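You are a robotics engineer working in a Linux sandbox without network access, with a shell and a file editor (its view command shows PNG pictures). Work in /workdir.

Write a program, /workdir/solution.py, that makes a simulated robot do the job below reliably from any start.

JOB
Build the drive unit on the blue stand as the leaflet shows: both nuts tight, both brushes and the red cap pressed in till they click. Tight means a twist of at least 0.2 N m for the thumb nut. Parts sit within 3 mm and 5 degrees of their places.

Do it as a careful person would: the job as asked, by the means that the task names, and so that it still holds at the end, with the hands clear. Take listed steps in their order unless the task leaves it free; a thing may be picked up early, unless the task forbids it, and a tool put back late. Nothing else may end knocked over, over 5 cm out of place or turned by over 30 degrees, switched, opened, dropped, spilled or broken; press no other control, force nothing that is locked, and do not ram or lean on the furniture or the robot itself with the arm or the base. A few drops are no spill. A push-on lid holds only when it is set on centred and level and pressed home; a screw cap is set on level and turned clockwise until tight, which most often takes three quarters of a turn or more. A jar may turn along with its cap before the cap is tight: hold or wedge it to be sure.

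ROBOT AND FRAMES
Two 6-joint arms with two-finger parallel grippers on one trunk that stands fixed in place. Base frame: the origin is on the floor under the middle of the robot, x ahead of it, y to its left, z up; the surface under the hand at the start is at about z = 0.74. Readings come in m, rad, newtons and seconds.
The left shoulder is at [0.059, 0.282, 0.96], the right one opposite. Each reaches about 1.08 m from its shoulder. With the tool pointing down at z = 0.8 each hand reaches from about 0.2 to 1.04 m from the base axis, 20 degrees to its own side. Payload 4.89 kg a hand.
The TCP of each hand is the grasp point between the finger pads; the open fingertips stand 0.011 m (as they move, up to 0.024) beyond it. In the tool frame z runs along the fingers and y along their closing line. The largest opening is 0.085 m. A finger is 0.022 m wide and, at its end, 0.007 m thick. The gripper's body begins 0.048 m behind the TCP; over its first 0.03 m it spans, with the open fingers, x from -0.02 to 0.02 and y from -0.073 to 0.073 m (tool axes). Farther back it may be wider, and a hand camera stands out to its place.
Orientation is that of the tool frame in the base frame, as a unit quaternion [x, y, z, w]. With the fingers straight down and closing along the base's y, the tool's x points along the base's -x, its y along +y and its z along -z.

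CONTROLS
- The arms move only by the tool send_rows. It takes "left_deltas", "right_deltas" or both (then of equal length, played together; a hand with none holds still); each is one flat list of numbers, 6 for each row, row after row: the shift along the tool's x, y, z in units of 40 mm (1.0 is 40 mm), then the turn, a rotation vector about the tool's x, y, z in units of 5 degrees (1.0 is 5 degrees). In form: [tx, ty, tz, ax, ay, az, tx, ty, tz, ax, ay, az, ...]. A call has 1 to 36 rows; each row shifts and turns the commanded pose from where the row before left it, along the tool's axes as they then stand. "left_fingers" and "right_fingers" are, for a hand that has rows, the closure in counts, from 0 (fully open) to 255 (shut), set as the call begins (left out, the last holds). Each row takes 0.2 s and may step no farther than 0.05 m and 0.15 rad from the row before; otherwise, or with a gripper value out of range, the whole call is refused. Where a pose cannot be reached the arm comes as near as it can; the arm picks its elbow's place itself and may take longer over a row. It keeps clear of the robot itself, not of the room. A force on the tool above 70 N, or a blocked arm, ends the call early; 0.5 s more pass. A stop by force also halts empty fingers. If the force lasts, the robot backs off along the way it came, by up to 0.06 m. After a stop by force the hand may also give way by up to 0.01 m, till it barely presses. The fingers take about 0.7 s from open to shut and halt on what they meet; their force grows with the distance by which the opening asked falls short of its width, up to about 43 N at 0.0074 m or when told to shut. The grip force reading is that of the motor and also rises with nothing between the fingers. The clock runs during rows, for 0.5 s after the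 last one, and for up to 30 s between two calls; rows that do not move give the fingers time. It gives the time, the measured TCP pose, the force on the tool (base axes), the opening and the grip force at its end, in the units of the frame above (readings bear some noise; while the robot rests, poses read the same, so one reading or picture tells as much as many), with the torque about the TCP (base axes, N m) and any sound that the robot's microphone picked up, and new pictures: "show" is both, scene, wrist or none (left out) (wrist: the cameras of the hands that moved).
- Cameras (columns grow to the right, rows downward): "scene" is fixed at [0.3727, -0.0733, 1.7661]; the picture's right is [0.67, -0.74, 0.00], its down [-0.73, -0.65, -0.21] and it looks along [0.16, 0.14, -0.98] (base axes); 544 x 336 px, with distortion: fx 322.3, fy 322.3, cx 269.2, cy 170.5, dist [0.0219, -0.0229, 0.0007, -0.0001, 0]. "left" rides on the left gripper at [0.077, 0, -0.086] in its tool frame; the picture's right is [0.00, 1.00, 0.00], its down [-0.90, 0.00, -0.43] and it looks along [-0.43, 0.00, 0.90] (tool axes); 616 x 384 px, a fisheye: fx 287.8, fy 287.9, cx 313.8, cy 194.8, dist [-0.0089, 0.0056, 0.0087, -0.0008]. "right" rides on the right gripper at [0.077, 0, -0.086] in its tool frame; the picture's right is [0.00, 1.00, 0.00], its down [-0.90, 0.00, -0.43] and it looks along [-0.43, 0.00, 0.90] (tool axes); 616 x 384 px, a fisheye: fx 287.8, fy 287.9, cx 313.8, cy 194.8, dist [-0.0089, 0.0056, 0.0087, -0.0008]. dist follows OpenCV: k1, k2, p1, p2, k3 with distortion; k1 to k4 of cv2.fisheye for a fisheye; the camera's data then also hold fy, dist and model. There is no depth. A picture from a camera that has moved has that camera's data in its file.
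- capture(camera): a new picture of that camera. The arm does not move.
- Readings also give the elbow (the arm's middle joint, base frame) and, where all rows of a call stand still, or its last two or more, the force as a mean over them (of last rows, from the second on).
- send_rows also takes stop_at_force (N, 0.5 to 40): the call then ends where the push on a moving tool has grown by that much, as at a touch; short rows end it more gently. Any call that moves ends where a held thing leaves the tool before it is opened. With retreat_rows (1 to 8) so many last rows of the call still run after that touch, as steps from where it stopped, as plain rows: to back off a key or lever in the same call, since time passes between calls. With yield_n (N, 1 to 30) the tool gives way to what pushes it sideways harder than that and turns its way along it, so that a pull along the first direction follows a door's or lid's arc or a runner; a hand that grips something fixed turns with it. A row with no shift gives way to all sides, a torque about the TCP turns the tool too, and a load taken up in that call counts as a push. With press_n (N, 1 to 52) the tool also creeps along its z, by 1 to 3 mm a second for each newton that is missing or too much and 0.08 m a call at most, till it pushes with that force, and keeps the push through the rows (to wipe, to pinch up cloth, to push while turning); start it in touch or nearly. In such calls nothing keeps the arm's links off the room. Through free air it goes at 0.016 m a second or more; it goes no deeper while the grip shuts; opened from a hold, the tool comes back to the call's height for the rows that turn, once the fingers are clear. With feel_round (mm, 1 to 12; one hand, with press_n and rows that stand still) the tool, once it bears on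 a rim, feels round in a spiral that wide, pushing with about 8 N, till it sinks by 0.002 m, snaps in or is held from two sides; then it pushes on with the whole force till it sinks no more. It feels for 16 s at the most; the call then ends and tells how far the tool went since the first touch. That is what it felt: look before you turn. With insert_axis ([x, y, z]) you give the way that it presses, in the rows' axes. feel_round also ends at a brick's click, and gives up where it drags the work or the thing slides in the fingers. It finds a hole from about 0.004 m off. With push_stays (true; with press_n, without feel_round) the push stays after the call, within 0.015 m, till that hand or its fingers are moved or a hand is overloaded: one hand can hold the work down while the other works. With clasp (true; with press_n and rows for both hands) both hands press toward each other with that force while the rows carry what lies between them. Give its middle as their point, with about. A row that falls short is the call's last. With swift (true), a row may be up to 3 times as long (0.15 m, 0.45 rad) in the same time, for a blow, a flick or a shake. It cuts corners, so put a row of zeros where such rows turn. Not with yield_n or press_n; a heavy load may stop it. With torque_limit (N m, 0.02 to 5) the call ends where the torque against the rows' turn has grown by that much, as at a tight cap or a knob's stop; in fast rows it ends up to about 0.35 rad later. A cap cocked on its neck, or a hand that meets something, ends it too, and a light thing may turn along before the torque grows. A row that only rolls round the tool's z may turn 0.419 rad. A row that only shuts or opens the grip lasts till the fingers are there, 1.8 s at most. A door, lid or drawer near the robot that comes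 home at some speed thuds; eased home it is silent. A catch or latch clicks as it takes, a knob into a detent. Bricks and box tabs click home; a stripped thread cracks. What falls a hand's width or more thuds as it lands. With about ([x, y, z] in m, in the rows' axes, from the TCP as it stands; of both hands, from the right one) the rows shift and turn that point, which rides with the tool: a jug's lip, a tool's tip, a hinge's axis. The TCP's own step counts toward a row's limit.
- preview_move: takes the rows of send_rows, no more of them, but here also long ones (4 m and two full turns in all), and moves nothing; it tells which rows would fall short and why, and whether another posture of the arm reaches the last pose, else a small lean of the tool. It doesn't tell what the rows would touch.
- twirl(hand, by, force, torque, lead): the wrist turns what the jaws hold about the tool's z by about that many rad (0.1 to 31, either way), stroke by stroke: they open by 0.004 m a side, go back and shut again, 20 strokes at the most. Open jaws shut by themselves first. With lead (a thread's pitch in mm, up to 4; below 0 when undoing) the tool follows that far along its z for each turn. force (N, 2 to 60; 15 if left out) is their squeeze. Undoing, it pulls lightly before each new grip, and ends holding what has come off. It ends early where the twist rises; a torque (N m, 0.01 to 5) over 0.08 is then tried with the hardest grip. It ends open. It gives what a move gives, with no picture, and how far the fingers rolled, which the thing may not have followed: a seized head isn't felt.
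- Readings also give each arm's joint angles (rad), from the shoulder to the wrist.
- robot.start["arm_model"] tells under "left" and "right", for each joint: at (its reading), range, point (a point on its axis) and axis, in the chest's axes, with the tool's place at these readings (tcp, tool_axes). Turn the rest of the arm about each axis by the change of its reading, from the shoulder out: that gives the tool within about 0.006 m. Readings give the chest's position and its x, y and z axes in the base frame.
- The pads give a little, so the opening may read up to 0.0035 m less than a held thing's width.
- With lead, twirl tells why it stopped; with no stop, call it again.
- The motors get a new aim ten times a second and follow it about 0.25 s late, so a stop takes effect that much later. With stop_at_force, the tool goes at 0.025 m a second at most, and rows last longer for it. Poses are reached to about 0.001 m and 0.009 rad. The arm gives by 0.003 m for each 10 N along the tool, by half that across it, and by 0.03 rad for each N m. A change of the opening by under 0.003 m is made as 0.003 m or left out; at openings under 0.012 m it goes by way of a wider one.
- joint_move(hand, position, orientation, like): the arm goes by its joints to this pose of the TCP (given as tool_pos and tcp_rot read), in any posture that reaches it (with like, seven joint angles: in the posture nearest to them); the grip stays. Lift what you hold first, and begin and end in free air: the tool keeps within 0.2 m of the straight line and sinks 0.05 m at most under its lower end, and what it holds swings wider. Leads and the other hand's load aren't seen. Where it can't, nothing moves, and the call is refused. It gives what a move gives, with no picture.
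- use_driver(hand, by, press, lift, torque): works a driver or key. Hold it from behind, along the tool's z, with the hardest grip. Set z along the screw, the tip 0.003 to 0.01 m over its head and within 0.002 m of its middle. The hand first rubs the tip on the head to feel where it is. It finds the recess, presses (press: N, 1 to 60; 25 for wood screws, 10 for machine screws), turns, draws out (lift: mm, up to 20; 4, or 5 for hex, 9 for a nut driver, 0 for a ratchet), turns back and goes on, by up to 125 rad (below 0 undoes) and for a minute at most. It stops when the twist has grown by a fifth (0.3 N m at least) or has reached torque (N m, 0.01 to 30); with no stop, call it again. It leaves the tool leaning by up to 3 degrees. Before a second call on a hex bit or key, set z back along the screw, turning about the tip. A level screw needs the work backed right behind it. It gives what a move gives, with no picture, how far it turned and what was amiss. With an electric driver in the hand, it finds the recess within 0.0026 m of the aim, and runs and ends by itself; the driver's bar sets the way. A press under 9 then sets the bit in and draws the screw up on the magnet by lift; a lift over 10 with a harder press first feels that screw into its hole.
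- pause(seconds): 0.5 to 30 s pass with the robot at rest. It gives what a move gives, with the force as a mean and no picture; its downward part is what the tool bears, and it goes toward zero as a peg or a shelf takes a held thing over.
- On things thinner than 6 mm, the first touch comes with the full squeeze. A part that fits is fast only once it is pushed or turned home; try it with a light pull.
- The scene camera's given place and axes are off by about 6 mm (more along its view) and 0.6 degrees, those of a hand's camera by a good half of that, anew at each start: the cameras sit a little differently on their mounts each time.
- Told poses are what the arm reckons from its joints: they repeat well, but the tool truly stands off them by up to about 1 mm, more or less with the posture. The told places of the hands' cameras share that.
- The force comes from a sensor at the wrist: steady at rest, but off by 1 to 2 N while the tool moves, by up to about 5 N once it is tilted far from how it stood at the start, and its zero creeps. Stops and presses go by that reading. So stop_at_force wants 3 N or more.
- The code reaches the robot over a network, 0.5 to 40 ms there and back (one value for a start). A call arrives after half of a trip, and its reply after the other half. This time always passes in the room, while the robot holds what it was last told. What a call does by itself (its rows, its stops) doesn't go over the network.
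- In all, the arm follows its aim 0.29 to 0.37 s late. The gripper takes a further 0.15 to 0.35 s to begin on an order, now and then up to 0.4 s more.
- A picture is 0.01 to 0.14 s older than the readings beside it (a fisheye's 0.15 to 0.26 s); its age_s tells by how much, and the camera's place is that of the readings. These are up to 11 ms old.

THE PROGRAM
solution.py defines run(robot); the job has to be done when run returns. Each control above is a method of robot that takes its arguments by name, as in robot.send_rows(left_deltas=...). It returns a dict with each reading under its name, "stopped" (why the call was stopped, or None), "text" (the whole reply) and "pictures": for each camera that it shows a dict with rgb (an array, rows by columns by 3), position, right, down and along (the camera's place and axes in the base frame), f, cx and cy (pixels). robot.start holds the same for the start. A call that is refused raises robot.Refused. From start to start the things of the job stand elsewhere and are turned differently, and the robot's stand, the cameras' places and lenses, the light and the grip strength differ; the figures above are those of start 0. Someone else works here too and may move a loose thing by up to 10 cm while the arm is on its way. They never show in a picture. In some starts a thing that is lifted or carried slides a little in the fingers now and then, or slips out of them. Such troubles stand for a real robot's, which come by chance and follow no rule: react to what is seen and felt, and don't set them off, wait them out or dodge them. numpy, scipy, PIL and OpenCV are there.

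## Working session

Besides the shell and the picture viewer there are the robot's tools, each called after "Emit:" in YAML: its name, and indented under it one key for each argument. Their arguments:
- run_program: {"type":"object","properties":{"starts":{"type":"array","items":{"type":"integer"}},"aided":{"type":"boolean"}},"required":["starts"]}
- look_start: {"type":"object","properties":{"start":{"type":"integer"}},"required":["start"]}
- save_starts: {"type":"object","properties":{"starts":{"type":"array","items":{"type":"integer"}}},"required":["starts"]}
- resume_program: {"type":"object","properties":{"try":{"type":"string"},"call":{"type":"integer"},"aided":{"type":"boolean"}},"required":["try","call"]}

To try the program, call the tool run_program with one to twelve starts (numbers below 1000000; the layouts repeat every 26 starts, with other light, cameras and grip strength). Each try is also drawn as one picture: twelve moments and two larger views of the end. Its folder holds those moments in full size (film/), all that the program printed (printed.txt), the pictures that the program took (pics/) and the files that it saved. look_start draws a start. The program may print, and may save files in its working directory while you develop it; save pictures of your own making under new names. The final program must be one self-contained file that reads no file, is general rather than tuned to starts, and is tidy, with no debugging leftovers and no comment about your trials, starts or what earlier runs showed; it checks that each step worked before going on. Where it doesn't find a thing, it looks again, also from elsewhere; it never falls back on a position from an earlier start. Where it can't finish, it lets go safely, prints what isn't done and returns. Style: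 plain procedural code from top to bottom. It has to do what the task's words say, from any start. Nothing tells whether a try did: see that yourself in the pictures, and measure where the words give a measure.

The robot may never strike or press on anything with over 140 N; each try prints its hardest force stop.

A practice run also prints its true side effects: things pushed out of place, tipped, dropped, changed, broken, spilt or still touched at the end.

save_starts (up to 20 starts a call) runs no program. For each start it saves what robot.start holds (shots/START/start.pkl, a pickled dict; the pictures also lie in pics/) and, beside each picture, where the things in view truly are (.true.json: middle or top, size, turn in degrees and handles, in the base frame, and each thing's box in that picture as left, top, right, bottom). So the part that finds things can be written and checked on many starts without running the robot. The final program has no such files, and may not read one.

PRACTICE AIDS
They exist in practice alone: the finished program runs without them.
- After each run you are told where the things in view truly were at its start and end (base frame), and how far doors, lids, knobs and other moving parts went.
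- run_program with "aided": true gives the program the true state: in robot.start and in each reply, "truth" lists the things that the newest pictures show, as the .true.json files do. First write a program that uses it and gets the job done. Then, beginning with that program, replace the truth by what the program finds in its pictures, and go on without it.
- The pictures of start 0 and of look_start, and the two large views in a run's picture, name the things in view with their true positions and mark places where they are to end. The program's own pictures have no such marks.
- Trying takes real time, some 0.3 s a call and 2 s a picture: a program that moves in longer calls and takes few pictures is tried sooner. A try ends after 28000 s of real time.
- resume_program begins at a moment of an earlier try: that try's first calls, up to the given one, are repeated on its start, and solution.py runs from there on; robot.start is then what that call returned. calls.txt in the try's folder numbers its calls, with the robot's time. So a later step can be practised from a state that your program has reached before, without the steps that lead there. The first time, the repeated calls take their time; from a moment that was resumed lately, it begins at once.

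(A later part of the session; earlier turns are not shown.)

```bash
cd /workdir; cat src/40_fit.py src/45_find.py
```

```text
# ---------------------------------------------------------------- fitting a shape to pictures

def in_sight(view, points, others):
    seen = look_up(view.free, project(view, points)) > 0
    if view.fingers is not None:
        seen &= ~behind_fingers(view, points)
    for thing in others:
        if seen.any():
            back = inverse(thing.pose)
            seen[seen] = ~hidden_by(SHAPES[thing.kind], apply(back, points[seen]), apply(back, view.pose[:3, 3]), 3.0)
    return seen


def visible_edges(shape, pose, view, others=(), most=220):
    """The numbers of the shape's edge samples that show in a view."""
    eye = apply(inverse(pose), view.pose[:3, 3])
    first, second = (np.einsum("ij,ij->i", face, eye - shape.points) > 0 for face in shape.faces)
    chosen = np.flatnonzero(np.where(shape.sharp, True, first != second))
    chosen = chosen[thinned(len(chosen), 2 * most)]
    lifted = shape.points[chosen] + 0.7 * shape.outward[chosen]
    shown = ~hidden_by(shape, lifted, eye)
    chosen = chosen[shown][in_sight(view, apply(pose, lifted[shown]), others)]
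    return chosen[thinned(len(chosen), most)]


def edge_lines(shape, pose, view, chosen):
    """For edge samples: their places, pixels, normals in the picture, and pixels across per millimetre moved."""
    points = apply(pose, shape.points[chosen])
    pixels = project(view, points + np.vstack([np.zeros(3), 0.1 * np.eye(3)])[:, None])
    slopes = (pixels[1:] - pixels[0]) / 0.1
    along = np.einsum("kij,ik->ij", slopes, shape.tangents[chosen] @ pose[:3, :3].T)
    across = unit(along[:, ::-1] * (1, -1))
    return points, pixels[0], across, np.einsum("kij,ij->ik", slopes, across)


def nearest_steps(view, pixels, across, reach):
    """How far along its normal the picture steps near each pixel, and how clear that step is (0 to 1)."""
    step = 0.5 if reach < 3 else 1.0
    offsets = np.arange(-np.ceil(reach / step) - 2, np.ceil(reach / step) + 3) * step
    line = pixels[:, None] + across[:, None] * offsets[:, None]
    aside = (across[:, ::-1] * (1, -1))[:, None]
    profile = sum(cv2.remap(view.image, (line + side * aside).astype(np.float32), None, cv2.INTER_LINEAR,
                            borderMode=cv2.BORDER_REPLICATE) for side in (-1, 0, 1)) / 3
    change = (profile[:, 2:] - profile[:, :-2]) / (2 * step)
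    grey = change.mean(-1)
    strength = np.sqrt(grey ** 2 + 2 * np.sum((change - grey[..., None]) ** 2, -1))
    before, here, after = strength[:, :-2], strength[:, 1:-1], strength[:, 2:]
    merit = np.where((here >= before) & (here > after), here / (here + 8), 0) * np.exp(-0.7 * (offsets[2:-2] / reach) ** 2)
    rows, best = np.arange(len(pixels)), merit.argmax(1)
    before, here, after = before[rows, best], here[rows, best], after[rows, best]
    fine = np.clip(0.5 * (after - before) / np.maximum(2 * here - before - after, 1e-6), -0.5, 0.5)
    return offsets[2:-2][best] + fine * step, np.where(merit[rows, best] > 0, np.clip((here - 1.5) / 4, 0, 1), 0)


def edge_equations(shape, pose, view, chosen, reach, about):
    """Rows of least squares for a small shift and turn (degrees, about a point) of the shape."""
    points, pixels, across, slopes = edge_lines(shape, pose, view, chosen)
    misses, clarity = nearest_steps(view, pixels, across, reach)
    return np.hstack([slopes, np.radians(np.cross(points - about, slopes))]), misses, clarity


def robust_solve(rows, misses, weights, scale, prior, pull):
    answer = np.zeros(rows.shape[1])
    for spread in (2 * scale, scale, scale):
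        trust = weights / (1 + ((misses - rows @ answer) / spread) ** 2) ** 2
        answer = np.linalg.solve((rows.T * trust) @ rows + prior, (rows.T * trust) @ misses + prior @ pull)
    return answer


FREE = (20, 20, 20, 40, 40, 40)
FLAT = (20, 20, 0.01, 0.01, 0.01, 40)
LEVEL = (20, 20, 20, 0.01, 0.01, 40)


def fit(kind, pose, views, others=(), reaches=(4, 3, 2, 1.5), slack=FREE, axes=np.eye(3), about=None):
    """The pose at which a shape's edges lie best on the pictures' edges.

    slack tells how far it is likely to be off the given pose, along the given axes and about them through a point.
    """
    shape, start = SHAPES[kind], pose
    pivot = shape.middle if about is None else apply(inverse(pose), about)
    both = np.kron(np.eye(2), axes)
    prior = both @ np.diag(4 / np.square(slack, dtype=float)) @ both.T
    for reach in reaches:
        chosen = [(view, visible_edges(shape, pose, view, others)) for view in views]
        for _ in range(2):
            middle = apply(pose, pivot)
            blocks = [edge_equations(shape, pose, view, edges, reach, middle) for view, edges in chosen if len(edges)]
            if not blocks:
                return pose
            rows, misses, clarity = (np.concatenate(column) for column in zip(*blocks))
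            pull = np.r_[apply(start, pivot) - middle, turn_of(start @ inverse(pose))]
            change = robust_solve(rows, misses, clarity, 0.5 * reach, prior, pull)
            pose = shift(change[:3]) @ turn(change[3:], middle) @ pose
    return pose


def edge_match(kind, pose, views, others=()):
    """The share of a shape's visible edges that the pictures bear out."""
    shape, hits = SHAPES[kind], [np.zeros(6)]
    for view in views:
        chosen = visible_edges(shape, pose, view, others)
        if len(chosen):
            _, pixels, across, _ = edge_lines(shape, pose, view, chosen)
            misses, clarity = nearest_steps(view, pixels, across, 2)
            hits.append(clarity * np.exp(-0.5 * (misses / 0.9) ** 2))
    return float(np.concatenate(hits).mean())


def fit_mount(views, mount, stand):
    """Where the camera truly sits on the hand, from views of the stand from several sides."""
    shape = SHAPES["stand"]
    prior = np.diag(4 / np.square(np.r_[20, 20, 0.01, 0.01, 0.01, 20, 3, 3, 3, 0.5, 0.5, 0.5]))
    for reach in (9, 7, 5, 4, 3, 2, 2, 1.5, 1.5):
        blocks = []
        for view in views:
            chosen = visible_edges(shape, stand, view, most=400)
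            rows, misses, clarity = edge_equations(shape, stand, view, chosen, reach, stand[:3, 3])
            swing = rows[:, 3:] + np.radians(np.cross(stand[:3, 3] - view.pose[:3, 3], rows[:, :3]))
            axes = view.pose[:3, :3]
            blocks.append((np.hstack([rows, -rows[:, :3] @ axes, -swing @ axes]), misses, clarity))
        rows, misses, clarity = (np.concatenate(column) for column in zip(*blocks))
        back = inverse(mount) @ NOMINAL_MOUNT
        change = robust_solve(rows, misses, clarity, 0.5 * reach, prior, np.r_[np.zeros(6), back[:3, 3], turn_of(back)])
        stand = shift(change[:3]) @ turn(change[3:6], stand[:3, 3]) @ stand
        mount = mount @ shift(change[6:9]) @ turn(change[9:])
        for view in views:
            view.pose = view.tool @ mount
    return mount, stand


# ---------------------------------------------------------------- finding things

CELL, STOREY, STOREYS = 2.0, 4.0, 17
PEDESTALS = {"bearing": 6, "washer": 8}
SEARCH_ORDER = FIXTURES + ("armature", "field", "bracket", "shield", "fan", "pulley", "bearing", "brush", "cap", "nut",
                           "collar", "washer", "long sleeve", "short sleeve")


def resting_ways(tilts, spins=(0,), step=15):
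    """Orientations to try, in groups that look too much alike to be told apart before they are fitted."""
    return [[turn(way * Z) @ turn(tilt * X) @ turn(spin * Z) for way in range(0, 360, step) for spin in spins] if 75 < tilt < 110 else
            [turn(tilt * heading(way)) @ turn(spin * Z) for way in range(0, 360, 45 if tilt % 180 else 360) for spin in spins]
            for tilt in tilts]


def ways_to_try(kind, fallen):
    """A part that may have fallen could lie any way up."""
    half_turn = range(0, 180, 12)
    if kind in FIXTURES:
        return [resting_ways([0], spins)[0] for spins in ((-3, 0, 3), range(-24, -5, 3), range(6, 25, 3))]
    if kind == "armature":
        return resting_ways([78, 84, 90, 96, 102], step=5)
    if kind == "shield" and fallen:
        return resting_ways([0, 15], half_turn) + resting_ways([90, 96, 102], (90,), 5)
    if kind in ("shield", "field", "bracket"):
        tilts = [0, 15, 32] if kind == "bracket" or fallen else [0]
        return resting_ways(tilts + [180] * fallen, half_turn) + resting_ways([90] * fallen, (60, 90, 120), 10)
    if kind == "brush":
        return resting_ways([90] + [180] * fallen)
    if kind == "fan":
        return resting_ways([0] + [25, 90, 155, 180] * fallen, (0, 10, 20))
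    if kind in ("nut", "cap"):
        return resting_ways([0, 25, 50, 90, 155, 180])
    return resting_ways([0, 25, 65, 90])


def colour_volume(views, low, high):
    """For cells in storeys over the bench: how much the views from above agree on each colour there."""
    places = np.stack(np.meshgrid(np.arange(low[0], high[0], CELL), np.arange(low[1], high[1], CELL), indexing="ij"), -1)
    cells = np.zeros((IRON + 1, STOREYS, *places.shape[:2]), np.uint8)
    for storey in range(STOREYS):
        height = BENCH + STOREY * storey
        sums = np.zeros((*places.shape[:2], len(cells)), np.float32)
        sums[..., AIR] = 1
        for view in views:
            slant = norm(places - view.pose[:2, 3]) / (view.pose[2, 3] - height)
            near = slant < (0.7 if len(views) > 6 else 1.3)
            pixels = project(view, np.column_stack([places[near], np.full(near.sum(), height)]))
            weights = look_up(view.free, pixels) / (1 + (slant[near] / 0.35) ** 2) ** 1.5
            sums[near] += (look_up(colour_layers(view), pixels, slice(None)) * weights.astype(np.float32)).T
        cells[:, storey] = np.moveaxis(255 * sums / sums[..., :IRON].sum(-1, keepdims=True), -1, 0)
    return Record(cells=cells, places=places)


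def template(shape, way, most=90):
    """Points on top of a shape turned that way, and points just beside it, with their colours and weights."""
    points = apply(way, shape.skin - shape.middle)
    floor = points[:, 2].min()
    order = np.argsort(points[:, 2])
    order = order[points[order, 2] - floor < STOREY * (STOREYS - 1)]
    size = int(shape.radius / CELL) + 6
    top = np.full((2 * size, 2 * size), -1)
    top[tuple(np.round(points[order, :2] / CELL).astype(int).T + size)] = np.arange(len(order))
    top = ndimage.grey_closing(top, 2 + int(shape.spacing > CELL))
    distance, nearest = ndimage.distance_transform_edt(top < 0, return_indices=True)
    blocks = []
    for zone, sign in ((top >= 0, 1), ((distance > 1.5) & (distance < 3), -1)):
        cells = np.random.default_rng(0).permutation(np.argwhere(zone))[:most]
        source = order[top[tuple(nearest[:, cells[:, 0], cells[:, 1]])]]
        colours = shape.colours[source]
        weights = np.bincount(colours)[colours] ** -0.5
        blocks.append((cells - size, points[source, 2] - floor, colours, sign * weights / weights.sum() / 255))
    return [np.concatenate(column) for column in zip(*blocks)], -floor


def guesses(volume, kind, allowed, fallen, most):
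    """The most likely places of a kind of thing; at each, the best pose of every group of orientations."""
    shape, (_, _, rows, columns) = SHAPES[kind], volume.cells.shape
    key = np.bincount(shape.colours, 1 + 4 * (shape.colours < DARK)).argmax()
    present = ndimage.uniform_filter(volume.cells[key, 1:14].max(0), 3) > 90
    reach = 1 + 2 * int(np.clip(0.5 * shape.radius, 4, 22) / CELL)
    stride = 1 if shape.radius < 25 else 2 if shape.radius < 110 else 3
    spots = np.argwhere((ndimage.maximum_filter(present, reach) & allowed)[::stride, ::stride]) * stride
    if not len(spots):
        return []
    places = volume.places[tuple(spots.T)]
    groups = []
    for ways in ways_to_try(kind, fallen):
        scores, poses = [], []
        for way in ways:
            (cells, heights, colours, weights), middle = template(shape, way)
            for lift in (0,) if kind in FIXTURES else (0, 7, 15):
                storeys = np.minimum(np.round((heights + lift) / STOREY).astype(int), STOREYS - 1)
                offsets = ((colours.astype(int) * STOREYS + storeys) * rows + cells[:, 0]) * columns + cells[:, 1]
                found = volume.cells.take(np.add.outer(offsets, spots @ (columns, 1)), mode="clip")
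                scores.append(weights.astype(np.float32) @ found.astype(np.float32))
                poses.append(shift((BENCH + lift + middle) * Z) @ way @ shift(-shape.middle))
        groups.append((np.max(scores, 0), np.argmax(scores, 0), poses))
    best, answer = np.max([scores - 0.12 * (number > 0) for number, (scores, _, _) in enumerate(groups)], 0), []
    while len(answer) < most and best.max() > 0.2:
        apart = norm(places - places[best.argmax()])
        picks = [(np.where(apart < 8, scores, -1), choice, poses) for scores, choice, poses in groups]
        answer.append([shift(np.r_[places[scores.argmax()], 0]) @ poses[choice[scores.argmax()]]
                       for number, (scores, choice, poses) in enumerate(picks)
                       if number == 0 or scores.max() > best.max() - 0.25])
        best[apart < max(13, 0.6 * shape.radius)] = -1
    return answer


def colour_match(kind, pose, views, others=()):
    """How much of a shape shows its own colours, less how much of what lies just round it does so too."""
    shape, sums = SHAPES[kind], np.array([(0.0, 5.0), (0.0, 3.0)])
    skin, normals, colours = shape.skin[:600], shape.normals[:600], shape.colours[:600]
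    mirrors_the_bench = (colours >= PALE) & (normals @ pose[2, :3] < 0.4)
    for view in views:
        eye = apply(inverse(pose), view.pose[:3, 3])
        facing = np.clip(np.sum(normals * unit(eye - skin), 1), 0, 1) ** 2
        facing *= ~hidden_by(shape, skin + normals, eye) * np.where(mirrors_the_bench, 0.1, 1)
        edges = visible_edges(shape, pose, view, most=120)
        ways = unit(shape.points[edges] - eye)
        aside = unit(np.cross(ways, shape.tangents[edges]))
        aside *= np.sign(np.sum(aside * shape.outward[edges], 1, keepdims=True))
        beside = shape.points[edges] + aside * (0.8 + norm(eye - shape.middle) / 150)
        clear = ~hidden_by(shape, beside + 250 * ways, eye)
        rim = colour_at(shape, shape.points[edges] - 0.9 * shape.outward[edges])
        for row, (points, expected, weights) in enumerate(((skin, colours, facing), (beside, rim, clear))):
            points = apply(pose, points)
            weights = weights * in_sight(view, points, others)
            sums[row] += weights @ (look_up(colour_layers(view), project(view, points), expected) / 255), weights.sum()
    return sums[0, 0] / sums[0, 1] - sums[1, 0] / sums[1, 1]


def likeness(kind, pose, views, others=()):
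    return (colour_match(kind, pose, views, others) + edge_match(kind, pose, views, others)) / 2


def middle_of(thing):
    return apply(thing.pose, SHAPES[thing.kind].middle)


def skin_of(thing):
    return apply(thing.pose, SHAPES[thing.kind].skin)


def things_near(things, place, distance):
    return [thing for thing in things if norm(middle_of(thing) - place) < SHAPES[thing.kind].radius + distance]


def best_views(views, place, count):
    showing = [view for view in views if look_up(view.free, project(view, place))]
    return sorted(showing, key=lambda view: norm(view.pose[:3, 3] - place))[:count]


def overlap(thing, others):
    """The share of a thing that would lie inside other things, their holes, or the bench."""
    shape = SHAPES[thing.kind]
    points = apply(thing.pose, np.vstack([shape.skin[:200], (shape.skin - 2 * shape.normals)[:200]]))
    inside = points[:, 2] < BENCH - 1.5
    for other in others:
        shape = SHAPES[other.kind]
        inside |= colour_at(Record(grid=shape.core, origin=shape.origin), apply(inverse(other.pose), points))
    return inside.mean()


def supports(kind, place, known):
    """The heights of the flat surfaces that a thing at this place could rest on."""
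    heights = [BENCH]
    for thing in known:
        spots = apply(inverse(thing.pose), np.column_stack([circle(8, *place[:2], corners=8), np.full(8, BENCH + 3)]))
        if thing.kind in FIXTURES + ("stand",) and kind not in FIXTURES and colour_at(SHAPES[thing.kind], spots).any():
            heights.append(BENCH + (6 if thing.kind == "stand" else 9))
            if thing.kind == "board" and kind in PEDESTALS:
                heights.append(heights[-1] + PEDESTALS[kind])
    return heights


def examine(kind, poses, views, known):
    """Fits each of several poses at one place, and gives the thing that explains the pictures best."""
    shape = SHAPES[kind]
    place = apply(poses[0], shape.middle)
    views = best_views(views, place, 6 if shape.radius > 60 else 4)
    near = things_near(known, place, shape.radius + 15)
    tall = [thing for thing in near if thing.kind != "board"]
    reaches = (5, 4, 3, 2, 1.5)
    options = []
    for pose in poses:
        free = [] if kind in FIXTURES else [fit(kind, pose, views, tall, reaches, (5, 5, 4, 6, 6, 10))]
        axis, flat = pose[:3, 2], []
        square = axis * ((0, 0, 1) if abs(axis[2]) > 0.7 else (1, 1, 0))
        if angle_between(axis, square) < 9 and kind != "armature":
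            pose = turn(swing_to(axis, square), apply(pose, shape.middle)) @ pose
            lowest = apply(pose, shape.corners)[:, 2].min()
            flat = [fit(kind, shift((height - lowest) * Z) @ pose, views, tall, reaches, FLAT)
                    for height in supports(kind, place, near)]
        free = [a for a in free if all(np.abs(apply(a - b, shape.corners)[:, 2]).max() > 2.2
                                       or norm(apply(a - b, shape.middle)[:2]) > 1.5 for b in flat)]
        for fitted, bonus in [(fitted, 0) for fitted in free] + [(fitted, 0.04) for fitted in flat]:
            thing = Record(kind=kind, pose=fitted, state="loose")
            thing.score = likeness(kind, fitted, views, tall) - overlap(thing, near) + bonus
            options.append(thing)
    return max(options, key=lambda thing: thing.score + 0.02 * thing.pose[2, 2])


def find_things(volume, views, wanted, known, allowed, fallen=False):
    """Looks for the wanted kinds of things, the large ones first, as they may hide or mimic small ones."""
    found = []
    for kind in sorted(set(wanted), key=SEARCH_ORDER.index):
        count, free, options, chosen = wanted.count(kind), allowed.copy(), [], []
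        for thing in known + found:
            if thing.kind not in FIXTURES + ("stand", "armature") and SHAPES[kind].radius < 25:
                free &= ~footprint(volume, thing)
            elif thing.kind in FIXTURES and kind in FIXTURES:
                free &= ~grown(footprint(volume, thing), 20)
        for poses in guesses(volume, kind, free, fallen, count + 14):
            options.append(examine(kind, poses, views, known + found))
            chosen = []
            for thing in sorted(options, key=lambda thing: -thing.score):
                if len(chosen) < count and thing.score > 0.5 and overlap(thing, chosen) < 0.1 and all(
                        norm(middle_of(thing) - middle_of(other)) > 12 for other in chosen):
                    chosen.append(thing)
            if len(chosen) == count and (chosen[-1].score > 0.8 or chosen[-1].score > 0.66 and len(options) > count + 1):
                break
        found += chosen
        LOG.append((kind, options, chosen))
    return found


def backdrop(volume, stand):
    """How far each cell lies behind the foot of a leaflet that stands at the back of the bench."""
    ahead = volume.places[..., 0] - stand.pose[0, 3]
    covered = cv2.morphologyEx((volume.cells[GREEN, 0] < 110).astype(np.uint8), cv2.MORPH_OPEN, np.ones((9, 61), np.uint8))
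    covered = np.cumprod((covered & (ahead > 160))[::-1], 0)[::-1]
    return CELL * np.cumsum(covered, 0)


def footprint(volume, thing):
    marks = np.zeros(volume.places.shape[:2], np.uint8)
    cells = np.round((skin_of(thing)[:, :2] - volume.places[0, 0]) / CELL).astype(int)
    marks[tuple(cells[np.all((cells >= 0) & (cells < marks.shape), 1)].T)] = 1
    return cv2.morphologyEx(marks, cv2.MORPH_CLOSE, np.ones((7, 7), np.uint8)) > 0


LOG = []
```

```bash
cd /workdir; cat src/60_arms.py src/65_clear.py src/70_survey.py
```

```text
# ---------------------------------------------------------------- moving the arms

DOWN = np.diag([-1.0, 1.0, -1.0, 1.0])
ROLL_LIMIT = 168


class Setback(Exception):
    """Something didn't go as planned."""


def take_readings(cell, reply):
    for hand in cell.hands:
        hand.pose = shift(1000 * np.array(reply[hand.name + "_tool_pos"]) + hand.offset)
        hand.pose[:3, :3] = Rotation.from_quat(reply[hand.name + "_tcp_rot"]).as_matrix()
        hand.opening = 1000 * reply[hand.name + "_opening"]
        hand.force = np.array(reply[hand.name + "_ft_force"])
        hand.torque = np.array(reply[hand.name + "_ft_torque"])
    cell.reply = reply


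def make_cell(robot):
    cell = Record(robot=robot, hands=[], things=[], stand=None, steps=[], pins=[], set_aside=[], plan=None,
                  clutter=NO_POINTS, snags=NO_POINTS, last_stop=np.zeros(3), mirages=[])
    for name, side in (("left", 1), ("right", -1)):
        base = 1000 * np.add(robot.start["chest position"], robot.start["arm_model"][name]["point"][0])
        cell.hands.append(Record(name=name, side=side, base=base, offset=np.zeros(3), mount=NOMINAL_MOUNT, tint=None,
                                 held=None, grip=None, view=None))
    take_readings(cell, robot.start)
    for hand, other in zip(cell.hands, cell.hands[::-1]):
        hand.aim, hand.other = hand.pose, other
    return cell


def posture(hand, tool):
    """How the arm stands with its tool at a pose. Its links are pairs of end points."""
    pointing = tool[:3, 2]
    wrist = tool[:3, 3] - 242 * pointing
    out = wrist - hand.base
    swing = np.degrees(np.arctan2(out[1], out[0]) + hand.side * np.arcsin(min(1, 134 / norm(out[:2]))))
    ahead, inward = heading(swing), heading(swing - 90 * hand.side)
    stub = unit(ahead * -pointing[2] + Z * (pointing @ ahead))
    knuckle = wrist - 100 * stub
    span = knuckle - 134 * inward - hand.base
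    length = norm(span)
    along = (425 ** 2 - 392 ** 2 + length ** 2) / (2 * length)
    elbow = hand.base + along * unit(span) + np.sqrt(max(0, 425 ** 2 - along ** 2)) * unit(Z * (span @ ahead) - ahead * span[2])
    roll = np.degrees(np.arctan2(stub @ tool[:3, 1], -stub @ tool[:3, 0]))
    return Record(roll=roll, spare=817 - length, askew=abs(pointing @ inward),
                  possible=length < 806 and span @ ahead > 150 and abs(pointing @ inward) < 0.96,
                  links=np.array([(hand.base + 138 * inward, elbow + 138 * inward), (elbow, hand.base + span),
                                  (knuckle - 147 * inward, knuckle), (knuckle, wrist + 10 * stub),
                                  (wrist - 20 * pointing, wrist + 105 * pointing)]))


def within_reach(hand, tool):
    arm = posture(hand, tool)
    return arm.possible and abs(arm.roll) < ROLL_LIMIT


def tool_pose(place, yaw=0.0, lean=(0, 0, 0)):
    return shift(place) @ turn(lean) @ turn(yaw * Z) @ DOWN


def yaw_and_lean(tool):
    lean = swing_to(-Z, tool[:3, 2])
    upright = turn(-lean) @ tool
    return np.degrees(np.arctan2(-upright[1, 0], -upright[0, 0])), lean


def line(hand, start, goal, step=42.0):
    """Poses on a straight way, turning whichever way round the wrist allows."""
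    (first_yaw, first_lean), (last_yaw, last_lean) = yaw_and_lean(start), yaw_and_lean(goal)
    short = (last_yaw - first_yaw + 180) % 360 - 180
    for sweep in (short, short - np.copysign(360, short)):
        turning = norm(last_lean - first_lean) + abs(sweep)
        count = int(max(norm(goal[:3, 3] - start[:3, 3]) / step, turning / 8)) + 1
        poses = [tool_pose(start[:3, 3] + share * (goal[:3, 3] - start[:3, 3]), first_yaw + share * sweep,
                           first_lean + share * (last_lean - first_lean)) for share in np.linspace(0, 1, count + 1)]
        if np.abs(np.diff([posture(hand, pose).roll for pose in poses])).max() < 180:
            break
    return poses[1:]


def closure(opening):
    return int(np.clip(round((85.2 - opening) / 0.335), 0, 255)) if opening else 255


def rows_between(poses):
    steps = [inverse(a) @ b for a, b in zip(poses, poses[1:])]
    return [float(value) for step in steps for value in (*step[:3, 3] / 40, *turn_of(step) / 5)]


def send(cell, hand, poses, opening=None, **options):
    """Plays a row for each pose. Tells why the robot stopped early, or None."""
    if opening is not None:
        options[hand.name + "_fingers"] = closure(opening)
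    for first in range(0, len(poses), 36):
        batch = [hand.aim] + poses[first:first + 36]
        options[hand.name + "_deltas"] = rows_between(batch)
        take_readings(cell, cell.robot.send_rows(**options))
        gave_way = cell.reply["stopped"] or "press_n" in options or "yield_n" in options
        hand.aim = hand.pose if gave_way else batch[-1]
        if "row's line" in (cell.reply["stopped"] or ""):
            way = unit(batch[-1][:3, 3] - batch[0][:3, 3])
            hand.aim = shift(way * (way @ (hand.pose[:3, 3] - batch[-1][:3, 3]))) @ batch[-1]
        if cell.reply["stopped"]:
            break
    return cell.reply["stopped"]


def move(cell, hand, *goals, opening=None, step=42.0):
    """Goes through free air from goal to goal, and waits till the arm stands still."""
    poses = [hand.aim]
    for goal in goals:
        poses += line(hand, poses[-1], goal, step)
    stopped = send(cell, hand, poses[1:] + 2 * poses[-1:], opening)
    if stopped:
        raise Setback(f"the {hand.name} arm was stopped: {stopped}")
    correct_aim(hand)


def settle(cell, hand, goal, opening=None, back=Z, step=8.0):
    """The arm ignores very small last steps, so an exact pose is reached from a little way off."""
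    near = shift(2.4 * back) @ turn(1.3 * Z, goal[:3, 3]) @ goal
    move(cell, hand, near, goal, opening=opening, step=step)


def set_fingers(cell, hand, opening):
    return send(cell, hand, [hand.aim], opening)


def look(cell, hand):
    picture = cell.robot.capture(camera=hand.name)["pictures"][hand.name]
    return make_view(picture, hand)


def viewpoint(target, distance, yaw, lean=(0, 0, 0), off_axis=12):
    """The tool's pose that shows a target in the part of the picture that the fingers leave free."""
    sight = np.array([-np.sin(np.radians(off_axis)), 0, np.cos(np.radians(off_axis))])
    return tool_pose(target, yaw, lean) @ shift(-NOMINAL_MOUNT[:3, 3] - distance * sight)


def correct_aim(hand):
    """Rows are steps from the last aim, so small errors add up unless the aim is drawn toward the readings."""
    drift = hand.pose[:3, 3] - hand.aim[:3, 3]
    hand.aim = shift(drift * np.clip(1 - 0.7 / max(norm(drift), 0.1), 0.1, 1)) @ hand.aim


# ---------------------------------------------------------------- keeping clear of things

LINK_RADII = np.array([62, 52, 43, 43, 41])


def obstacles(cell, *but):
    """Points on everything that stands on the bench."""
    return np.vstack([cell.clutter] + [skin_of(thing) for thing in cell.things if thing.state != "held" and thing not in but])


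def hand_points(opening, spacing=16):
    return np.vstack([list(itertools.product(*[np.linspace(a, b, 2 + int((b - a) / spacing)) for a, b in zip(low, high)]))
                      for low, high in zip(*hand_boxes(opening))])


@functools.cache
def swept_hand(narrow, wide):
    """Points on the outside of the hand as it goes from one opening to another; its body is given some air."""
    blocks = []
    for low, high in zip(*(pick(a, b) for pick, a, b in zip((np.minimum, np.maximum), hand_boxes(narrow), hand_boxes(wide)))):
        spacing = 4 if high[2] > 0 else 7
        high = high + (0, 0, 0 if high[2] > 0 else 3)
        points = np.array(list(itertools.product(*[np.linspace(a, b, 2 + int((b - a) / spacing)) for a, b in zip(low, high)])))
        blocks.append(points[np.any(np.isclose(points, high), 1) | np.any(np.isclose(points, low)[:, :2], 1)])
    return np.vstack(blocks)


def hand_room(tool, opening, points, most=10.0):
    """How near the hand comes to any of the points, up to a distance that is ample."""
    local = (points - tool[:3, 3]) @ tool[:3, :3]
    room = most
    for low, high in zip(*hand_boxes(opening)):
        near = local[(local[:, 2] < high[2] + room) & (local[:, 0] > low[0] - room) & (local[:, 0] < high[0] + room)]
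        if len(near):
            room = min(room, norm(np.maximum(np.maximum(low - near, near - high), 0)).min())
    return room


def link_distances(links, points):
    starts, ways = links[:, None, 0], links[:, None, 1] - links[:, None, 0]
    along = np.clip(np.sum((points - starts) * ways, -1) / np.sum(ways ** 2, -1), 0, 1)
    return norm(points - starts - along[..., None] * ways) - LINK_RADII[:, None]


def arm_room(hand, tool, points):
    links = posture(hand, tool).links
    points = points[points[:, 2] > links[..., 2].min() - 70][::5]
    return link_distances(links, points).min(initial=links[..., 2].min() - 60 - BENCH)


def height_map(points, margin):
    heights = np.full((300, 400), BENCH, np.float32)
    np.maximum.at(heights, map_cells(points), points[:, 2])
    return cv2.dilate(heights, cv2.getStructuringElement(cv2.MORPH_ELLIPSE, (margin // 2 + 1,) * 2))


def map_cells(points):
    return tuple(np.clip(((points[:, :2] + (0, 800)) / 4).astype(int), 0, (299, 399)).T)


def safe_heights(cell, hand, tools, floor=BENCH, margin=16):
    """For each pose, the lowest height of the TCP at which the hand and its load clear everything."""
    ground = np.maximum(height_map(obstacles(cell), margin), floor)
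    if hand.held:
        body = np.vstack([hand_points(hand.opening), apply(hand.grip, SHAPES[hand.held.kind].skin[:600])])
    else:
        body = np.vstack([hand_points(85), hand_points(20)])
    heights = []
    for tool in tools:
        wrist = [np.linspace(a, b, 8) + way for a, b in posture(hand, tool).links[2:]
                 for way in (-36 * Z, *(28 * heading(90 * k) - 24 * Z for k in range(4)))]
        points = np.vstack([apply(tool, body), *wrist])
        heights.append(tool[2, 3] + np.max(ground[map_cells(points)] - points[:, 2]) + 0.75 * margin)
    return np.array(heights)


def at_least(tool, height):
    return shift(max(0, height - tool[2, 3]) * Z) @ tool


def above(cell, hand, tool):
    return at_least(tool, safe_heights(cell, hand, [tool])[0])


def drawn_in(hand, tool, spare=8):
    while posture(hand, tool).spare < spare:
        tool = shift(3 * unit((hand.base - tool[:3, 3]) * (1, 1, 0))) @ tool
    return tool


def cross_over(cell, hand, goal, opening=None, floor=BENCH):
    """Goes straight up, across no higher than needed, and straight down to the goal."""
    way = [hand.aim] + line(hand, hand.aim, goal, 12)
    for _ in range(2):
        heights = ndimage.maximum_filter1d(safe_heights(cell, hand, way, floor), 7)
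        heights = np.minimum(np.maximum.accumulate(heights), np.maximum.accumulate(heights[::-1])[::-1])
        way = [drawn_in(hand, at_least(tool, height)) for tool, height in zip(way, heights)]
    move(cell, hand, *way[:-1:3], way[-1], goal, opening=opening)


def rise(cell, hand, least=0):
    move(cell, hand, drawn_in(hand, above(cell, hand, shift(least * Z) @ hand.aim)), step=25)


def park(cell, hand):
    place = tool_pose(hand.base + (330, 110 * hand.side, 70))
    if norm(hand.aim[:3, 3] - place[:3, 3]) > 10:
        cross_over(cell, hand, place, floor=BENCH + 180)


def travel(cell, hand, goal, opening=None):
    park(cell, hand.other)
    far = norm(goal[:2, 3] - hand.aim[:2, 3]) > 130
    from_afar = abs(hand.aim[1, 3]) > 500 and hand.aim[2, 3] > BENCH + 250
    cross_over(cell, hand, goal, opening, BENCH + (180 if from_afar else 40 if far else 0))


def room_between(hand, tool):
    """How near the two arms come with this hand's tool at a pose."""
    arms = []
    for one, pose in ((hand, tool), (hand.other, hand.other.pose)):
        links, body = posture(one, pose).links, apply(pose, hand_points(85, 40))
        axes = np.linspace(links[:, 0], links[:, 1], 12).reshape(-1, 3)
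        arms.append((np.vstack([axes, body]), np.r_[np.tile(LINK_RADII, 12), np.zeros(len(body))]))
    (points, radii), (other_points, other_radii) = arms
    return np.min(norm(points[:, None] - other_points) - radii[:, None] - other_radii)


# ---------------------------------------------------------------- getting to know the bench

def look_from(cell, hand, tool, opening=85):
    """A picture from that pose, or from as much higher and nearer as it takes."""
    for _ in range(2):
        tool = above(cell, hand, drawn_in(hand, tool, 14))
    travel(cell, hand, tool, opening)
    return look(cell, hand)


def blue_patch(views):
    """The middle of the blue patch in front of the robot that is most like the stand's plate."""
    places = np.mgrid[350:900:4, -300:350:4, BENCH + 15:BENCH + 16][..., 0].transpose(1, 2, 0)
    blue, seen = np.zeros((2, *places.shape[:2]))
    for view in views:
        pixels = project(view, places)
        weights = look_up(view.free, pixels) / norm(places - view.pose[:3, 3]) ** 2
        blue += weights * look_up(colour_layers(view), pixels, BLUE) / 255
        seen += weights
    blue = ndimage.gaussian_filter(blue / np.maximum(seen, 1e-12), 9)
    return places[np.unravel_index(blue.argmax(), blue.shape)] if blue.max() > 0.5 else None


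def calibrate(cell, hand, place):
    """Learns the camera's true mount and colour cast from views round the stand, and gives the stand's pose."""
    views = [look_from(cell, hand, viewpoint(place, 285, yaw, lean)) for yaw, lean in (
        (0, (0, 0, 0)), (0, (24, 0, 0)), (0, (0, -24, 0)), (0, (-24, 0, 0)), (90, (0, -8, 0)), (-90, (0, -8, 0)))]
    hand.tint = bench_tint(views)
    for view in views:
        view.tint = hand.tint
    place = blue_patch(views)
    if place is None:
        raise Setback("the blue stand is not where it seemed to be")
    stand = max((fit("stand", shift((place[0] + ahead, place[1], BENCH)) @ turn(yaw * Z), views[:1], (), (14, 10, 7, 4, 2), FLAT)
                 for yaw in range(0, 180, 15) for ahead in (-8, 0)), key=lambda pose: edge_match("stand", pose, views[:1]))
    hand.mount, stand = fit_mount(views, hand.mount, stand)
    if edge_match("stand", stand, views) < 0.5:
        raise Setback("the blue stand could not be made out")
    return stand


def find_stand(cell):
    cell.clutter = np.mgrid[300:960:12, -450:600:12, BENCH + 130:BENCH + 131].reshape(3, -1).T
    views = []
    for hand in cell.hands:
        views.append(make_view(cell.robot.start["pictures"][hand.name], hand))
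        views[-1].tint = hand.tint = bench_tint(views[-1:])
    for ahead, aside in ((560, 0), (720, 0), (420, 0), (600, 200), (600, -200)):
        views.append(look_from(cell, cell.hands[1], tool_pose((ahead, aside, BENCH + 290))))
        place = blue_patch(views)
        if place is not None:
            stands = [calibrate(cell, hand, place) for hand in cell.hands[::-1]]
            cell.stand = Record(kind="stand", pose=stands[0].copy(), state="fixed")
            cell.stand.pose[:3, 3] = (stands[0][:3, 3] + stands[1][:3, 3]) / 2
            cell.things.append(cell.stand)
            for hand, stand in zip(cell.hands[::-1], stands):
                hand.offset = cell.stand.pose[:3, 3] - stand[:3, 3]
                hand.aim = shift(hand.offset) @ hand.aim
            return
    raise Setback("the blue stand was not found")


def nearer_hand(cell, place):
    return min(cell.hands, key=lambda hand: norm(hand.base[:2] - place[:2]))


def survey_views(cell):
    views = []
    for column, aside in enumerate((400, 265, 130, -5, -140, -275)):
        for ahead in (-240, -125, -10, 105)[::-1 if column % 2 else 1]:
            hand = cell.hands[0 if aside > 0 else 1]
            views.append(look_from(cell, hand, viewpoint(cell.stand.pose[:3, 3] + (ahead, aside, 0), 285, 0, off_axis=0)))
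    return views


def grown(mask, millimetres):
    return ndimage.distance_transform_edt(~mask) * CELL <= millimetres if mask.any() else mask


def note_clutter(cell, volume, bench, behind):
    """Keeps points for what is no part of the kit: leaflets, pegs and whatever else covers the bench."""
    known = np.any([footprint(volume, thing) for thing in cell.things], 0)
    covered = bench & (volume.cells[GREEN, 0] < 60) & (volume.cells[AIR, 0] < 200) & (behind == 0) & ~grown(known, 10)
    covered = ndimage.binary_opening(covered, iterations=2)[::2, ::2]
    places, behind = volume.places[::2, ::2], behind[::2, ::2]
    blocks = [np.column_stack([places[covered], np.full(covered.sum(), BENCH + height)]) for height in (15, 30, 45)]
    feet = places[(behind > 0) & (behind <= 2 * CELL)]
    blocks += [np.column_stack([feet + (0.66 * height - 2, 0), np.full(len(feet), BENCH + height)]) for height in range(0, 260, 5)]
    for board in cell.things:
        if board.kind == "board":
            rows = (-28, 32) if board.pose[1, 3] > cell.stand.pose[1, 3] else (32,)
            blocks += [apply(board.pose, np.column_stack([circle(5, x, y, 6), np.full(6, height)]))
                       for x in rows for y in (-81, -27, 27, 81) for height in (14, 19)]
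    cell.clutter = np.vstack(blocks)


def missing(cell, kinds):
    kinds = list(kinds)
    for thing in cell.things:
        if thing.kind in kinds:
            kinds.remove(thing.kind)
    return kinds


def survey(cell, fallen=False):
    """Looks over the whole bench for all that is not yet known."""
    views = survey_views(cell)
    middle = cell.stand.pose[:3, 3]
    volume = colour_volume(views, middle - (290, 400, 0), middle + (310, 560, 0))
    green = ndimage.binary_opening(volume.cells[GREEN, 0] > 180, iterations=3)
    bench = np.outer(green.mean(1) > 0.05, green.mean(0) > 0.1)
    behind = backdrop(volume, cell.stand)
    allowed = bench & ~grown(behind > 0, 12)
    cell.things += find_things(volume, views, missing(cell, ("board", *FIXTURES)), cell.things, allowed)
    own_wood = np.any([footprint(volume, thing) for thing in cell.things], 0)
    other_wood = ndimage.binary_opening(bench & (volume.cells[WOOD, 2] > 128) & ~grown(own_wood, 25), iterations=3)
    patches = ndimage.label(grown(~grown(other_wood, 30), 30) == 0)[0]
    allowed &= (patches == 0) | (np.bincount(patches.ravel())[patches] * CELL ** 2 < 10000)
    cell.things += find_things(volume, views, missing(cell, KIT), cell.things, allowed & worth_searching(cell, volume.places), fallen)
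    cell.things += find_things(volume, views, missing(cell, ("board", *FIXTURES)), cell.things, allowed)
    note_clutter(cell, volume, bench, behind)
    cell.area = Record(places=volume.places, allowed=allowed)
    return views
```

```bash
cd /workdir; cat src/75_grasp.py src/78_seats.py
```

```text
# ---------------------------------------------------------------- choosing a grip

def band(width, low, high, least=3.0, spins=(0,), aside=0.0, droop=0, grazing=False, pitches=(0, 180)):
    """A stretch along a part where the pads may hold it: its width, its ends, how much of it they must cover.

    Its pitches are the least and the greatest angle between the fingers and the part's axis.
    A heavy part that is held far from its middle may droop in the grip by the given angle.
    For a grazing grip the fingertips go on down till they touch what the part lies on.
    """
    return Record(width=width, low=low, high=high, least=least, spins=spins, aside=aside, droop=droop, grazing=grazing,
                  pitches=pitches)


SKIM = 1.4
ACROSS = (90, 77, 103, 62, 118)
BANDS = {"shield": [band(5.7, 92, 126, 18, (0, 180), ROD, pitches=(0, 30)), band(5.7, 14, 46, 18, (0, 180), ROD, pitches=(45, 135))],
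         "field": [band(56, 8, 38, 10, ACROSS)],
         "armature": [band(23.6, 108, 128.5, 13, droop=30, pitches=(0, 75)), band(39.3, 76, 94, 17)],
         "bracket": [band(56.5, 18, 25.2, 6, ACROSS)], "bearing": [band(30, 0, 9)],
         "short sleeve": [band(12.7, 0, 27, 7)], "long sleeve": [band(12.9, 0, 35, 7)],
         "washer": [band(18, 0, 2.4, 2.3), band(18, 0, 2.4 + SKIM, 0.9, grazing=True)],
         "nut": [band(25, 6, 14.5)], "brush": [band(13.7, 18.6, 35.4, 7)], "collar": [band(17.8, 0, 14.8, 5)],
         "fan": [band(56, 0, 12, 7)], "pulley": [band(40, 0, 18)], "cap": [band(17, 0, 11.1)]}
FLANGED = ("shield", "field", "bracket")
LARGE = FLANGED + ("armature",)
EITHER_WAY_UP = ("short sleeve", "long sleeve", "bearing", "field", "washer", "collar", "pulley")
GAP = 10
MOST_LEAN = 61
MARGIN_COSTS = {1: 6.0, 2: 3.0, 3: 1.5, 5: 0.5, 9: 0.0}


@functools.cache
def grips(kind):
    """Poses of a part in the tool's frame in which the pads can hold it, the best first."""
    options = []
    for zone, pitch, depth in itertools.product(BANDS[kind], range(-165, 181, 15), (-3, -1, 1, 3, 5.5, 8, 11, 14, 17)):
        tip, length = tip_reach(zone.width), zone.high - zone.low
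        cosine, sine = np.cos(np.radians(pitch)), abs(np.sin(np.radians(pitch)))
        levels = np.linspace(zone.low - 1, zone.high + 2, int(np.clip(length + 2, 4, 10 if length < 20 else 7)))
        levels = [SKIM + depth * cosine + 11 * sine] if zone.grazing else levels + 1.4 * (depth - 3) * cosine
        for spin, level in itertools.product(zone.spins, levels if pitch % 180 or depth == 3 else ()):
            pads = (tip - depth) * Z
            pose = shift(pads) @ turn((180 - pitch) * Y) @ turn(spin * Z) @ shift((0, -zone.aside, -level))
            points = apply(pose, np.linspace((0, zone.aside, zone.low), (0, zone.aside, zone.high), 40))
            held = (np.abs(points[:, 0]) < 10) & (points[:, 2] < tip - 0.7) & (points[:, 2] > tip - 34)
            if length * held.mean() >= zone.least and zone.pitches[0] <= abs(pitch) <= zone.pitches[1]:
                cost = (min(1, 20 / length) / held.mean() + abs(spin - zone.spins[0]) % 180 / 30 + zone.droop / 15
                        + (pitch != 0) / 2 + 2 * zone.grazing)
                options.append(Record(pose=pose, pitch=pitch, width=zone.width, droop=zone.droop, grazing=zone.grazing,
                                      pads=points[held].mean(0) if zone.grazing else pads, cost=cost))
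    return sorted(options, key=lambda grip: grip.cost + abs(grip.pitch) / 30)


def alike(kind, pose, turned_over=False):
    """The poses in which a part looks the same as in the given one."""
    if kind not in FLANGED + ("fan",):
        pose = frame(pose[:3, 3], pose[:3, 2], np.cross(Z, pose[:3, 2]) if abs(pose[2, 2]) < 0.995 else None)
    step = 180 if kind in FLANGED else 45 if kind == "brush" else 30 if kind == "fan" else 10
    poses = [pose @ turn(spin * Z) for spin in range(0, 360, step)]
    if turned_over and kind in EITHER_WAY_UP:
        poses += [pose @ turn(180 * Y, SHAPES[kind].middle) for pose in poses]
    return poses


def relief(points, middle):
    """Height maps of the surroundings of a place, grown sideways by each of the margins."""
    corner = middle[:2] - 300
    points = points[np.all(np.abs(points[:, :2] - middle[:2]) < 299, 1)]
    heights = np.full((600, 600), BENCH, np.float32)
    np.maximum.at(heights, tuple(np.round(points[:, :2] - corner).astype(int).T), points[:, 2])
    maps = [cv2.dilate(heights, cv2.getStructuringElement(cv2.MORPH_ELLIPSE, (2 * margin + 1,) * 2)) for margin in MARGIN_COSTS]
    return Record(corner=corner, points=points, maps=np.stack(maps, -1).reshape(-1, len(maps)))


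def lifts_needed(ground, body, tool):
    """For each margin, how far the hand must stay above a pose to clear the ground."""
    points = apply(tool, body)
    cells = np.clip(points[:, :2] - ground.corner + 0.5, 0, 599).astype(int)
    return np.maximum(0, np.max(ground.maps.take(600 * cells[:, 0] + cells[:, 1], 0).T.copy() - points[:, 2], 1) + 1.2)


def strain(hand, tool):
    arm = posture(hand, tool)
    return (max(0, 40 - arm.spare) / 25 + max(0, abs(arm.roll) - 130) / 40 + 8 * max(0, arm.askew - 0.8)
            + 7 * max(0, hand.side * tool[1, 2] - 0.55))


def best_station(hands, tools, ground, body, most_lean, most_lift, now=None):
    """For each hand, the best of several poses for the tool at one place."""
    options, best = [], {}
    for tool in tools:
        lean = angle_between(tool[:3, 2], -Z)
        if lean <= most_lean:
            turning = 0.15 * (1 + tool[0, 0]) if now is None else min(2, angle_between(tool[:3, 1], now[:3, 1]) / 8)
            lifts = lifts_needed(ground, body, tool)
            costs = np.where(lifts <= most_lift, list(MARGIN_COSTS.values()) + lifts / 15, np.inf)
            if costs.min() < np.inf:
                options.append(Record(tool=tool, lift=lifts[costs.argmin()],
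                                      cost=costs.min() + lean / 30 + 4 * abs(tool[2, 1]) + turning))
    for hand, option in itertools.product(hands, sorted(options, key=lambda option: option.cost)):
        tool = shift(option.lift * Z) @ option.tool
        to_beat = best[hand].cost if hand in best else np.inf
        if (option.cost < to_beat and option.cost + strain(hand, tool) < to_beat and within_reach(hand, tool)
                and within_reach(hand, shift(50 * Z) @ tool) and arm_room(hand, tool, ground.points) > 4):
            best[hand] = Record(tool=option.tool, lift=option.lift, cost=option.cost + strain(hand, tool))
    return best


def least_lean(poses, grip):
    return np.degrees(np.arccos(min(1, np.max(-np.array(poses)[:, 2, :3] @ grip[2, :3]))))


def plan_move(cell, thing, seat):
    """The hand, the grip and the poses that best bring a thing to a seat, or None."""
    others, targets = obstacles(cell, thing), seat.poses
    here, there = relief(np.vstack([others, cell.snags]), middle_of(thing)), relief(others, targets[0][:3, 3])
    sources, best = alike(thing.kind, thing.pose, True), None
    for grip in grips(thing.kind):
        droop = np.sign(grip.pitch) * min(grip.droop * norm(thing.pose[:2, 2]), max(0, abs(grip.pitch) - 25))
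        carried = turn(droop * Y, grip.pads) @ grip.pose
        leans = least_lean(sources, grip.pose), least_lean(targets, carried)
        if (leans[0] > MOST_LEAN or leans[1] > seat.lean or best and grip.cost + sum(leans) / 30 + 0.3 >= best.cost
                or hand_room(np.eye(4), grip.width + 3, apply(grip.pose, SHAPES[thing.kind].skin)) < 1.2):
            continue
        body = swept_hand(grip.width, grip.width + GAP)
        picks = best_station(cell.hands, sources @ inverse(grip.pose), here, body, MOST_LEAN, 0.3)
        places = best_station(picks, targets @ inverse(carried), there, body, seat.lean, seat.drop) if picks else {}
        for hand, place in places.items():
            cost = grip.cost + picks[hand].cost + place.cost + 0.3 * (hand is not nearer_hand(cell, middle_of(thing)))
            if best is None or cost < best.cost:
                best = Record(thing=thing, seat=seat, hand=hand, grip=grip, pick=picks[hand].tool, target=place.tool @ carried,
                              drop=place.lift, cost=cost, pick_cost=picks[hand].cost, costs=(grip.cost, picks[hand].cost, place.cost))
    return best


def plan_setting(cell, plan):
    """Chooses the part's turn in its seat anew, as the hand now holds it. Tells whether there is any."""
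    hand, seat = plan.hand, plan.seat
    ground, body = relief(obstacles(cell), seat.poses[0][:3, 3]), swept_hand(plan.grip.width, plan.grip.width + GAP)
    place = best_station([hand], seat.poses @ inverse(hand.grip), ground, body, seat.lean + 10, seat.drop + 1.5, hand.aim).get(hand)
    if place:
        plan.target, plan.drop = place.tool @ hand.grip, min(place.lift, seat.drop)
    return place is not None


# ---------------------------------------------------------------- where the parts belong

THREAD, PITCH = 6.3, 1.0
ROD_TOP, SHAFT_TOP = 125.2, 171.5
PUSH_FITS = ("brush", "cap")


def make_seat(kind, poses, entry, drop=0, lean=80, pin=None):
    """A part goes in against its seat's z axis, or straight down onto the bench.

    Its entry is how far before the seat it meets what it goes onto, its drop how far it may be left to slide by itself.
    """
    return Record(kind=kind, poses=np.array(poses), out=poses[0][:3, 2] if entry else Z, entry=entry, drop=drop, lean=lean,
                  pin=pin, part=None, tries=0, strokes=0)


def leaflet_steps(cell):
    """The leaflet's steps, each a list of seats. Levels count from the top of the stand."""
    base = cell.stand.pose @ shift(40 * Z)
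    rods = [Record(kind="rod's end", owner="shield", pose=base @ shift((0, ROD * side, ROD_TOP)), play=1) for side in BOTH]
    shaft = Record(kind="shaft's end", owner="armature", pose=base @ shift(SHAFT_TOP * Z), play=4)
    cell.pins = rods + [shaft]
    for pin in cell.pins:
        pin.off = np.zeros(3)

    def in_the_middle(kind, level, entry, drop=0, pin=None):
        return make_seat(kind, alike(kind, base @ shift(level * Z)), entry - level, drop, pin=pin)

    def on_the_shaft(kind, level, drop=0):
        return in_the_middle(kind, level, SHAFT_TOP, drop, shaft)

    def on_the_rods(kind, level, drop=0):
        return [make_seat(kind, alike(kind, pin.pose @ shift((level - ROD_TOP) * Z)), ROD_TOP - level, drop, pin=pin)
                for pin in rods]

    brushes = [base @ shift((12.4 * side, 0, 91.1)) @ turn(90 * side * Y) for side in BOTH]
    return [[in_the_middle("shield", 0, 6)],
            [in_the_middle("bearing", 8, 14, 5.5), *on_the_rods("short sleeve", 8, 40)],
            [in_the_middle("field", 27, ROD_TOP - 8)],
            [in_the_middle("armature", SHAFT_TOP - 204, 17)],
            on_the_rods("long sleeve", 65),
            [in_the_middle("bracket", 82, SHAFT_TOP - 18, pin=shaft)],
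            [on_the_shaft("bearing", 107.3, 5.5), *on_the_rods("washer", 107.3, 6)],
            on_the_rods("nut", 110 + THREAD),
            [make_seat("brush", [pose, pose @ turn(180 * Z)], 16.6) for pose in brushes],
            [on_the_shaft("collar", 116.3, 12)],
            [on_the_shaft("fan", 131.3)],
            [on_the_shaft("pulley", 143.3)],
            [on_the_shaft("cap", 163)]]


def bench_seat(cell, thing, tilt):
    """A free place on the bench for a thing, tilted so: near where it is, and with room all round."""
    shape, area = SHAPES[thing.kind], cell.area
    taken = height_map(obstacles(cell, thing), 4)[map_cells(area.places.reshape(-1, 2))].reshape(area.allowed.shape) > BENCH
    room = CELL * ndimage.distance_transform_edt(ndimage.binary_erosion(area.allowed, iterations=12) & ~taken)
    cells = np.argwhere(room[::5, ::5] > 20) * 5
    places = area.places[tuple(cells.T)]
    ways = [turn(spin * Z) @ turn(tilt * X) @ shift(-shape.middle) for spin in range(0, 360, 15)]
    rooms = []
    for way in ways:
        under = np.round(apply(way, shape.skin[:250])[:, :2] / CELL).astype(int)
        rooms.append(room.take(np.add.outer(cells @ (room.shape[1], 1), under @ (room.shape[1], 1)), mode="clip").min(1))
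    far = np.maximum(0, norm(places - nearer_hand(cell, middle_of(thing)).base[:2]) - 680)
    near_the_stand = np.maximum(0, 170 - norm(places - cell.stand.pose[:2, 3]))
    most = np.max(rooms, 0)
    best = np.argmin(1200 / np.clip(most, 1, 45) + 0.06 * norm(places - middle_of(thing)[:2]) + 0.2 * (far + near_the_stand))
    spins = (0,) if not tilt else (61, 119, 241, 299) if thing.kind in ("field", "bracket") else (90, 270)
    ways = [way @ turn(spin * Z) for way, left in zip(ways, rooms) if left[best] >= 0.6 * most[best] for spin in spins]
    poses = [shift((*places[best], BENCH - apply(way, shape.corners)[:, 2].min())) @ way for way in ways]
    return make_seat(thing.kind, poses, 0, 3, MOST_LEAN)


def lying_on(cell, thing):
    """The loose parts that the thing would strike on its way up."""
    points, covering = skin_of(thing), []
    for other in neighbours(cell, thing):
        if other.state == "loose":
            over = skin_of(other)
            pairs = cKDTree(points[:, :2]).sparse_distance_matrix(cKDTree(over[:, :2]), 0.8, output_type="ndarray")
            if len(pairs) > 8 and np.mean(over[pairs["j"], 2] - points[pairs["i"], 2]) > 2:
                covering.append(other)
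    return covering


def plan_aside(cell, thing):
    for tilt in resting_tilts(thing.kind):
        plan = plan_move(cell, thing, bench_seat(cell, thing, tilt))
        if plan:
            return plan
    return None


def next_move(cell, thing, seat):
    """What brings a thing nearer to its seat: the move there itself, or one that makes it possible."""
    in_the_way = thing
    for _ in range(3):
        in_the_way = (lying_on(cell, in_the_way) + [in_the_way])[0]
    plan = plan_aside(cell, in_the_way) if in_the_way is not thing else None
    plan = plan or plan_for(cell, thing, seat)
    near = cKDTree(skin_of(thing))
    for other in sorted(neighbours(cell, thing, 60), key=lambda other: near.query(skin_of(other)[:200])[0].min()):
        if not plan and other.state == "loose" and other.kind in KIT and other not in cell.set_aside:
            plan = plan_aside(cell, other)
    if not plan:
        cell.snags = NO_POINTS
        raise Setback(f"there is no way to take hold of the {thing.kind}")
    return plan


def resting_tilts(kind):
    """How a part may be set down, the best first: the right way up, or at least nearer to that."""
    return (90,) if kind in ("armature", "brush") else (0, 75, 90) if kind == "nut" else (0, 90)


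def hemmed_in(cell, thing):
    """Whether the unit will have grown too high beside a part for the hand to get at it."""
    if thing.state != "loose" or thing.kind not in KIT or norm((middle_of(thing) - cell.stand.pose[:3, 3])[:2]) > 115:
        return False
    seats = sum(cell.steps, [])
    number = [seat.kind for seat in seats].index(thing.kind)
    unit_by_then = [Record(kind=seat.kind, pose=seat.poses[0], state="fixed") for seat in seats[:number]]
    later = Record(**{**vars(cell), "things": unit_by_then + [cell.stand, thing]})
    plan = plan_move(later, thing, seats[number])
    return number > 0 and (plan is None or plan.pick_cost > 3.5)


def plan_for(cell, thing, seat):
    """The move to the seat, unless the thing can be gripped with much more room for setting it aside first."""
    direct = plan_move(cell, thing, seat)
    if direct and (direct.pick_cost < 4.5 or thing in cell.set_aside):
        return direct
    aside = plan_aside(cell, thing)
    return direct if direct and not (aside and aside.pick_cost < direct.pick_cost - 2.5) else aside
```

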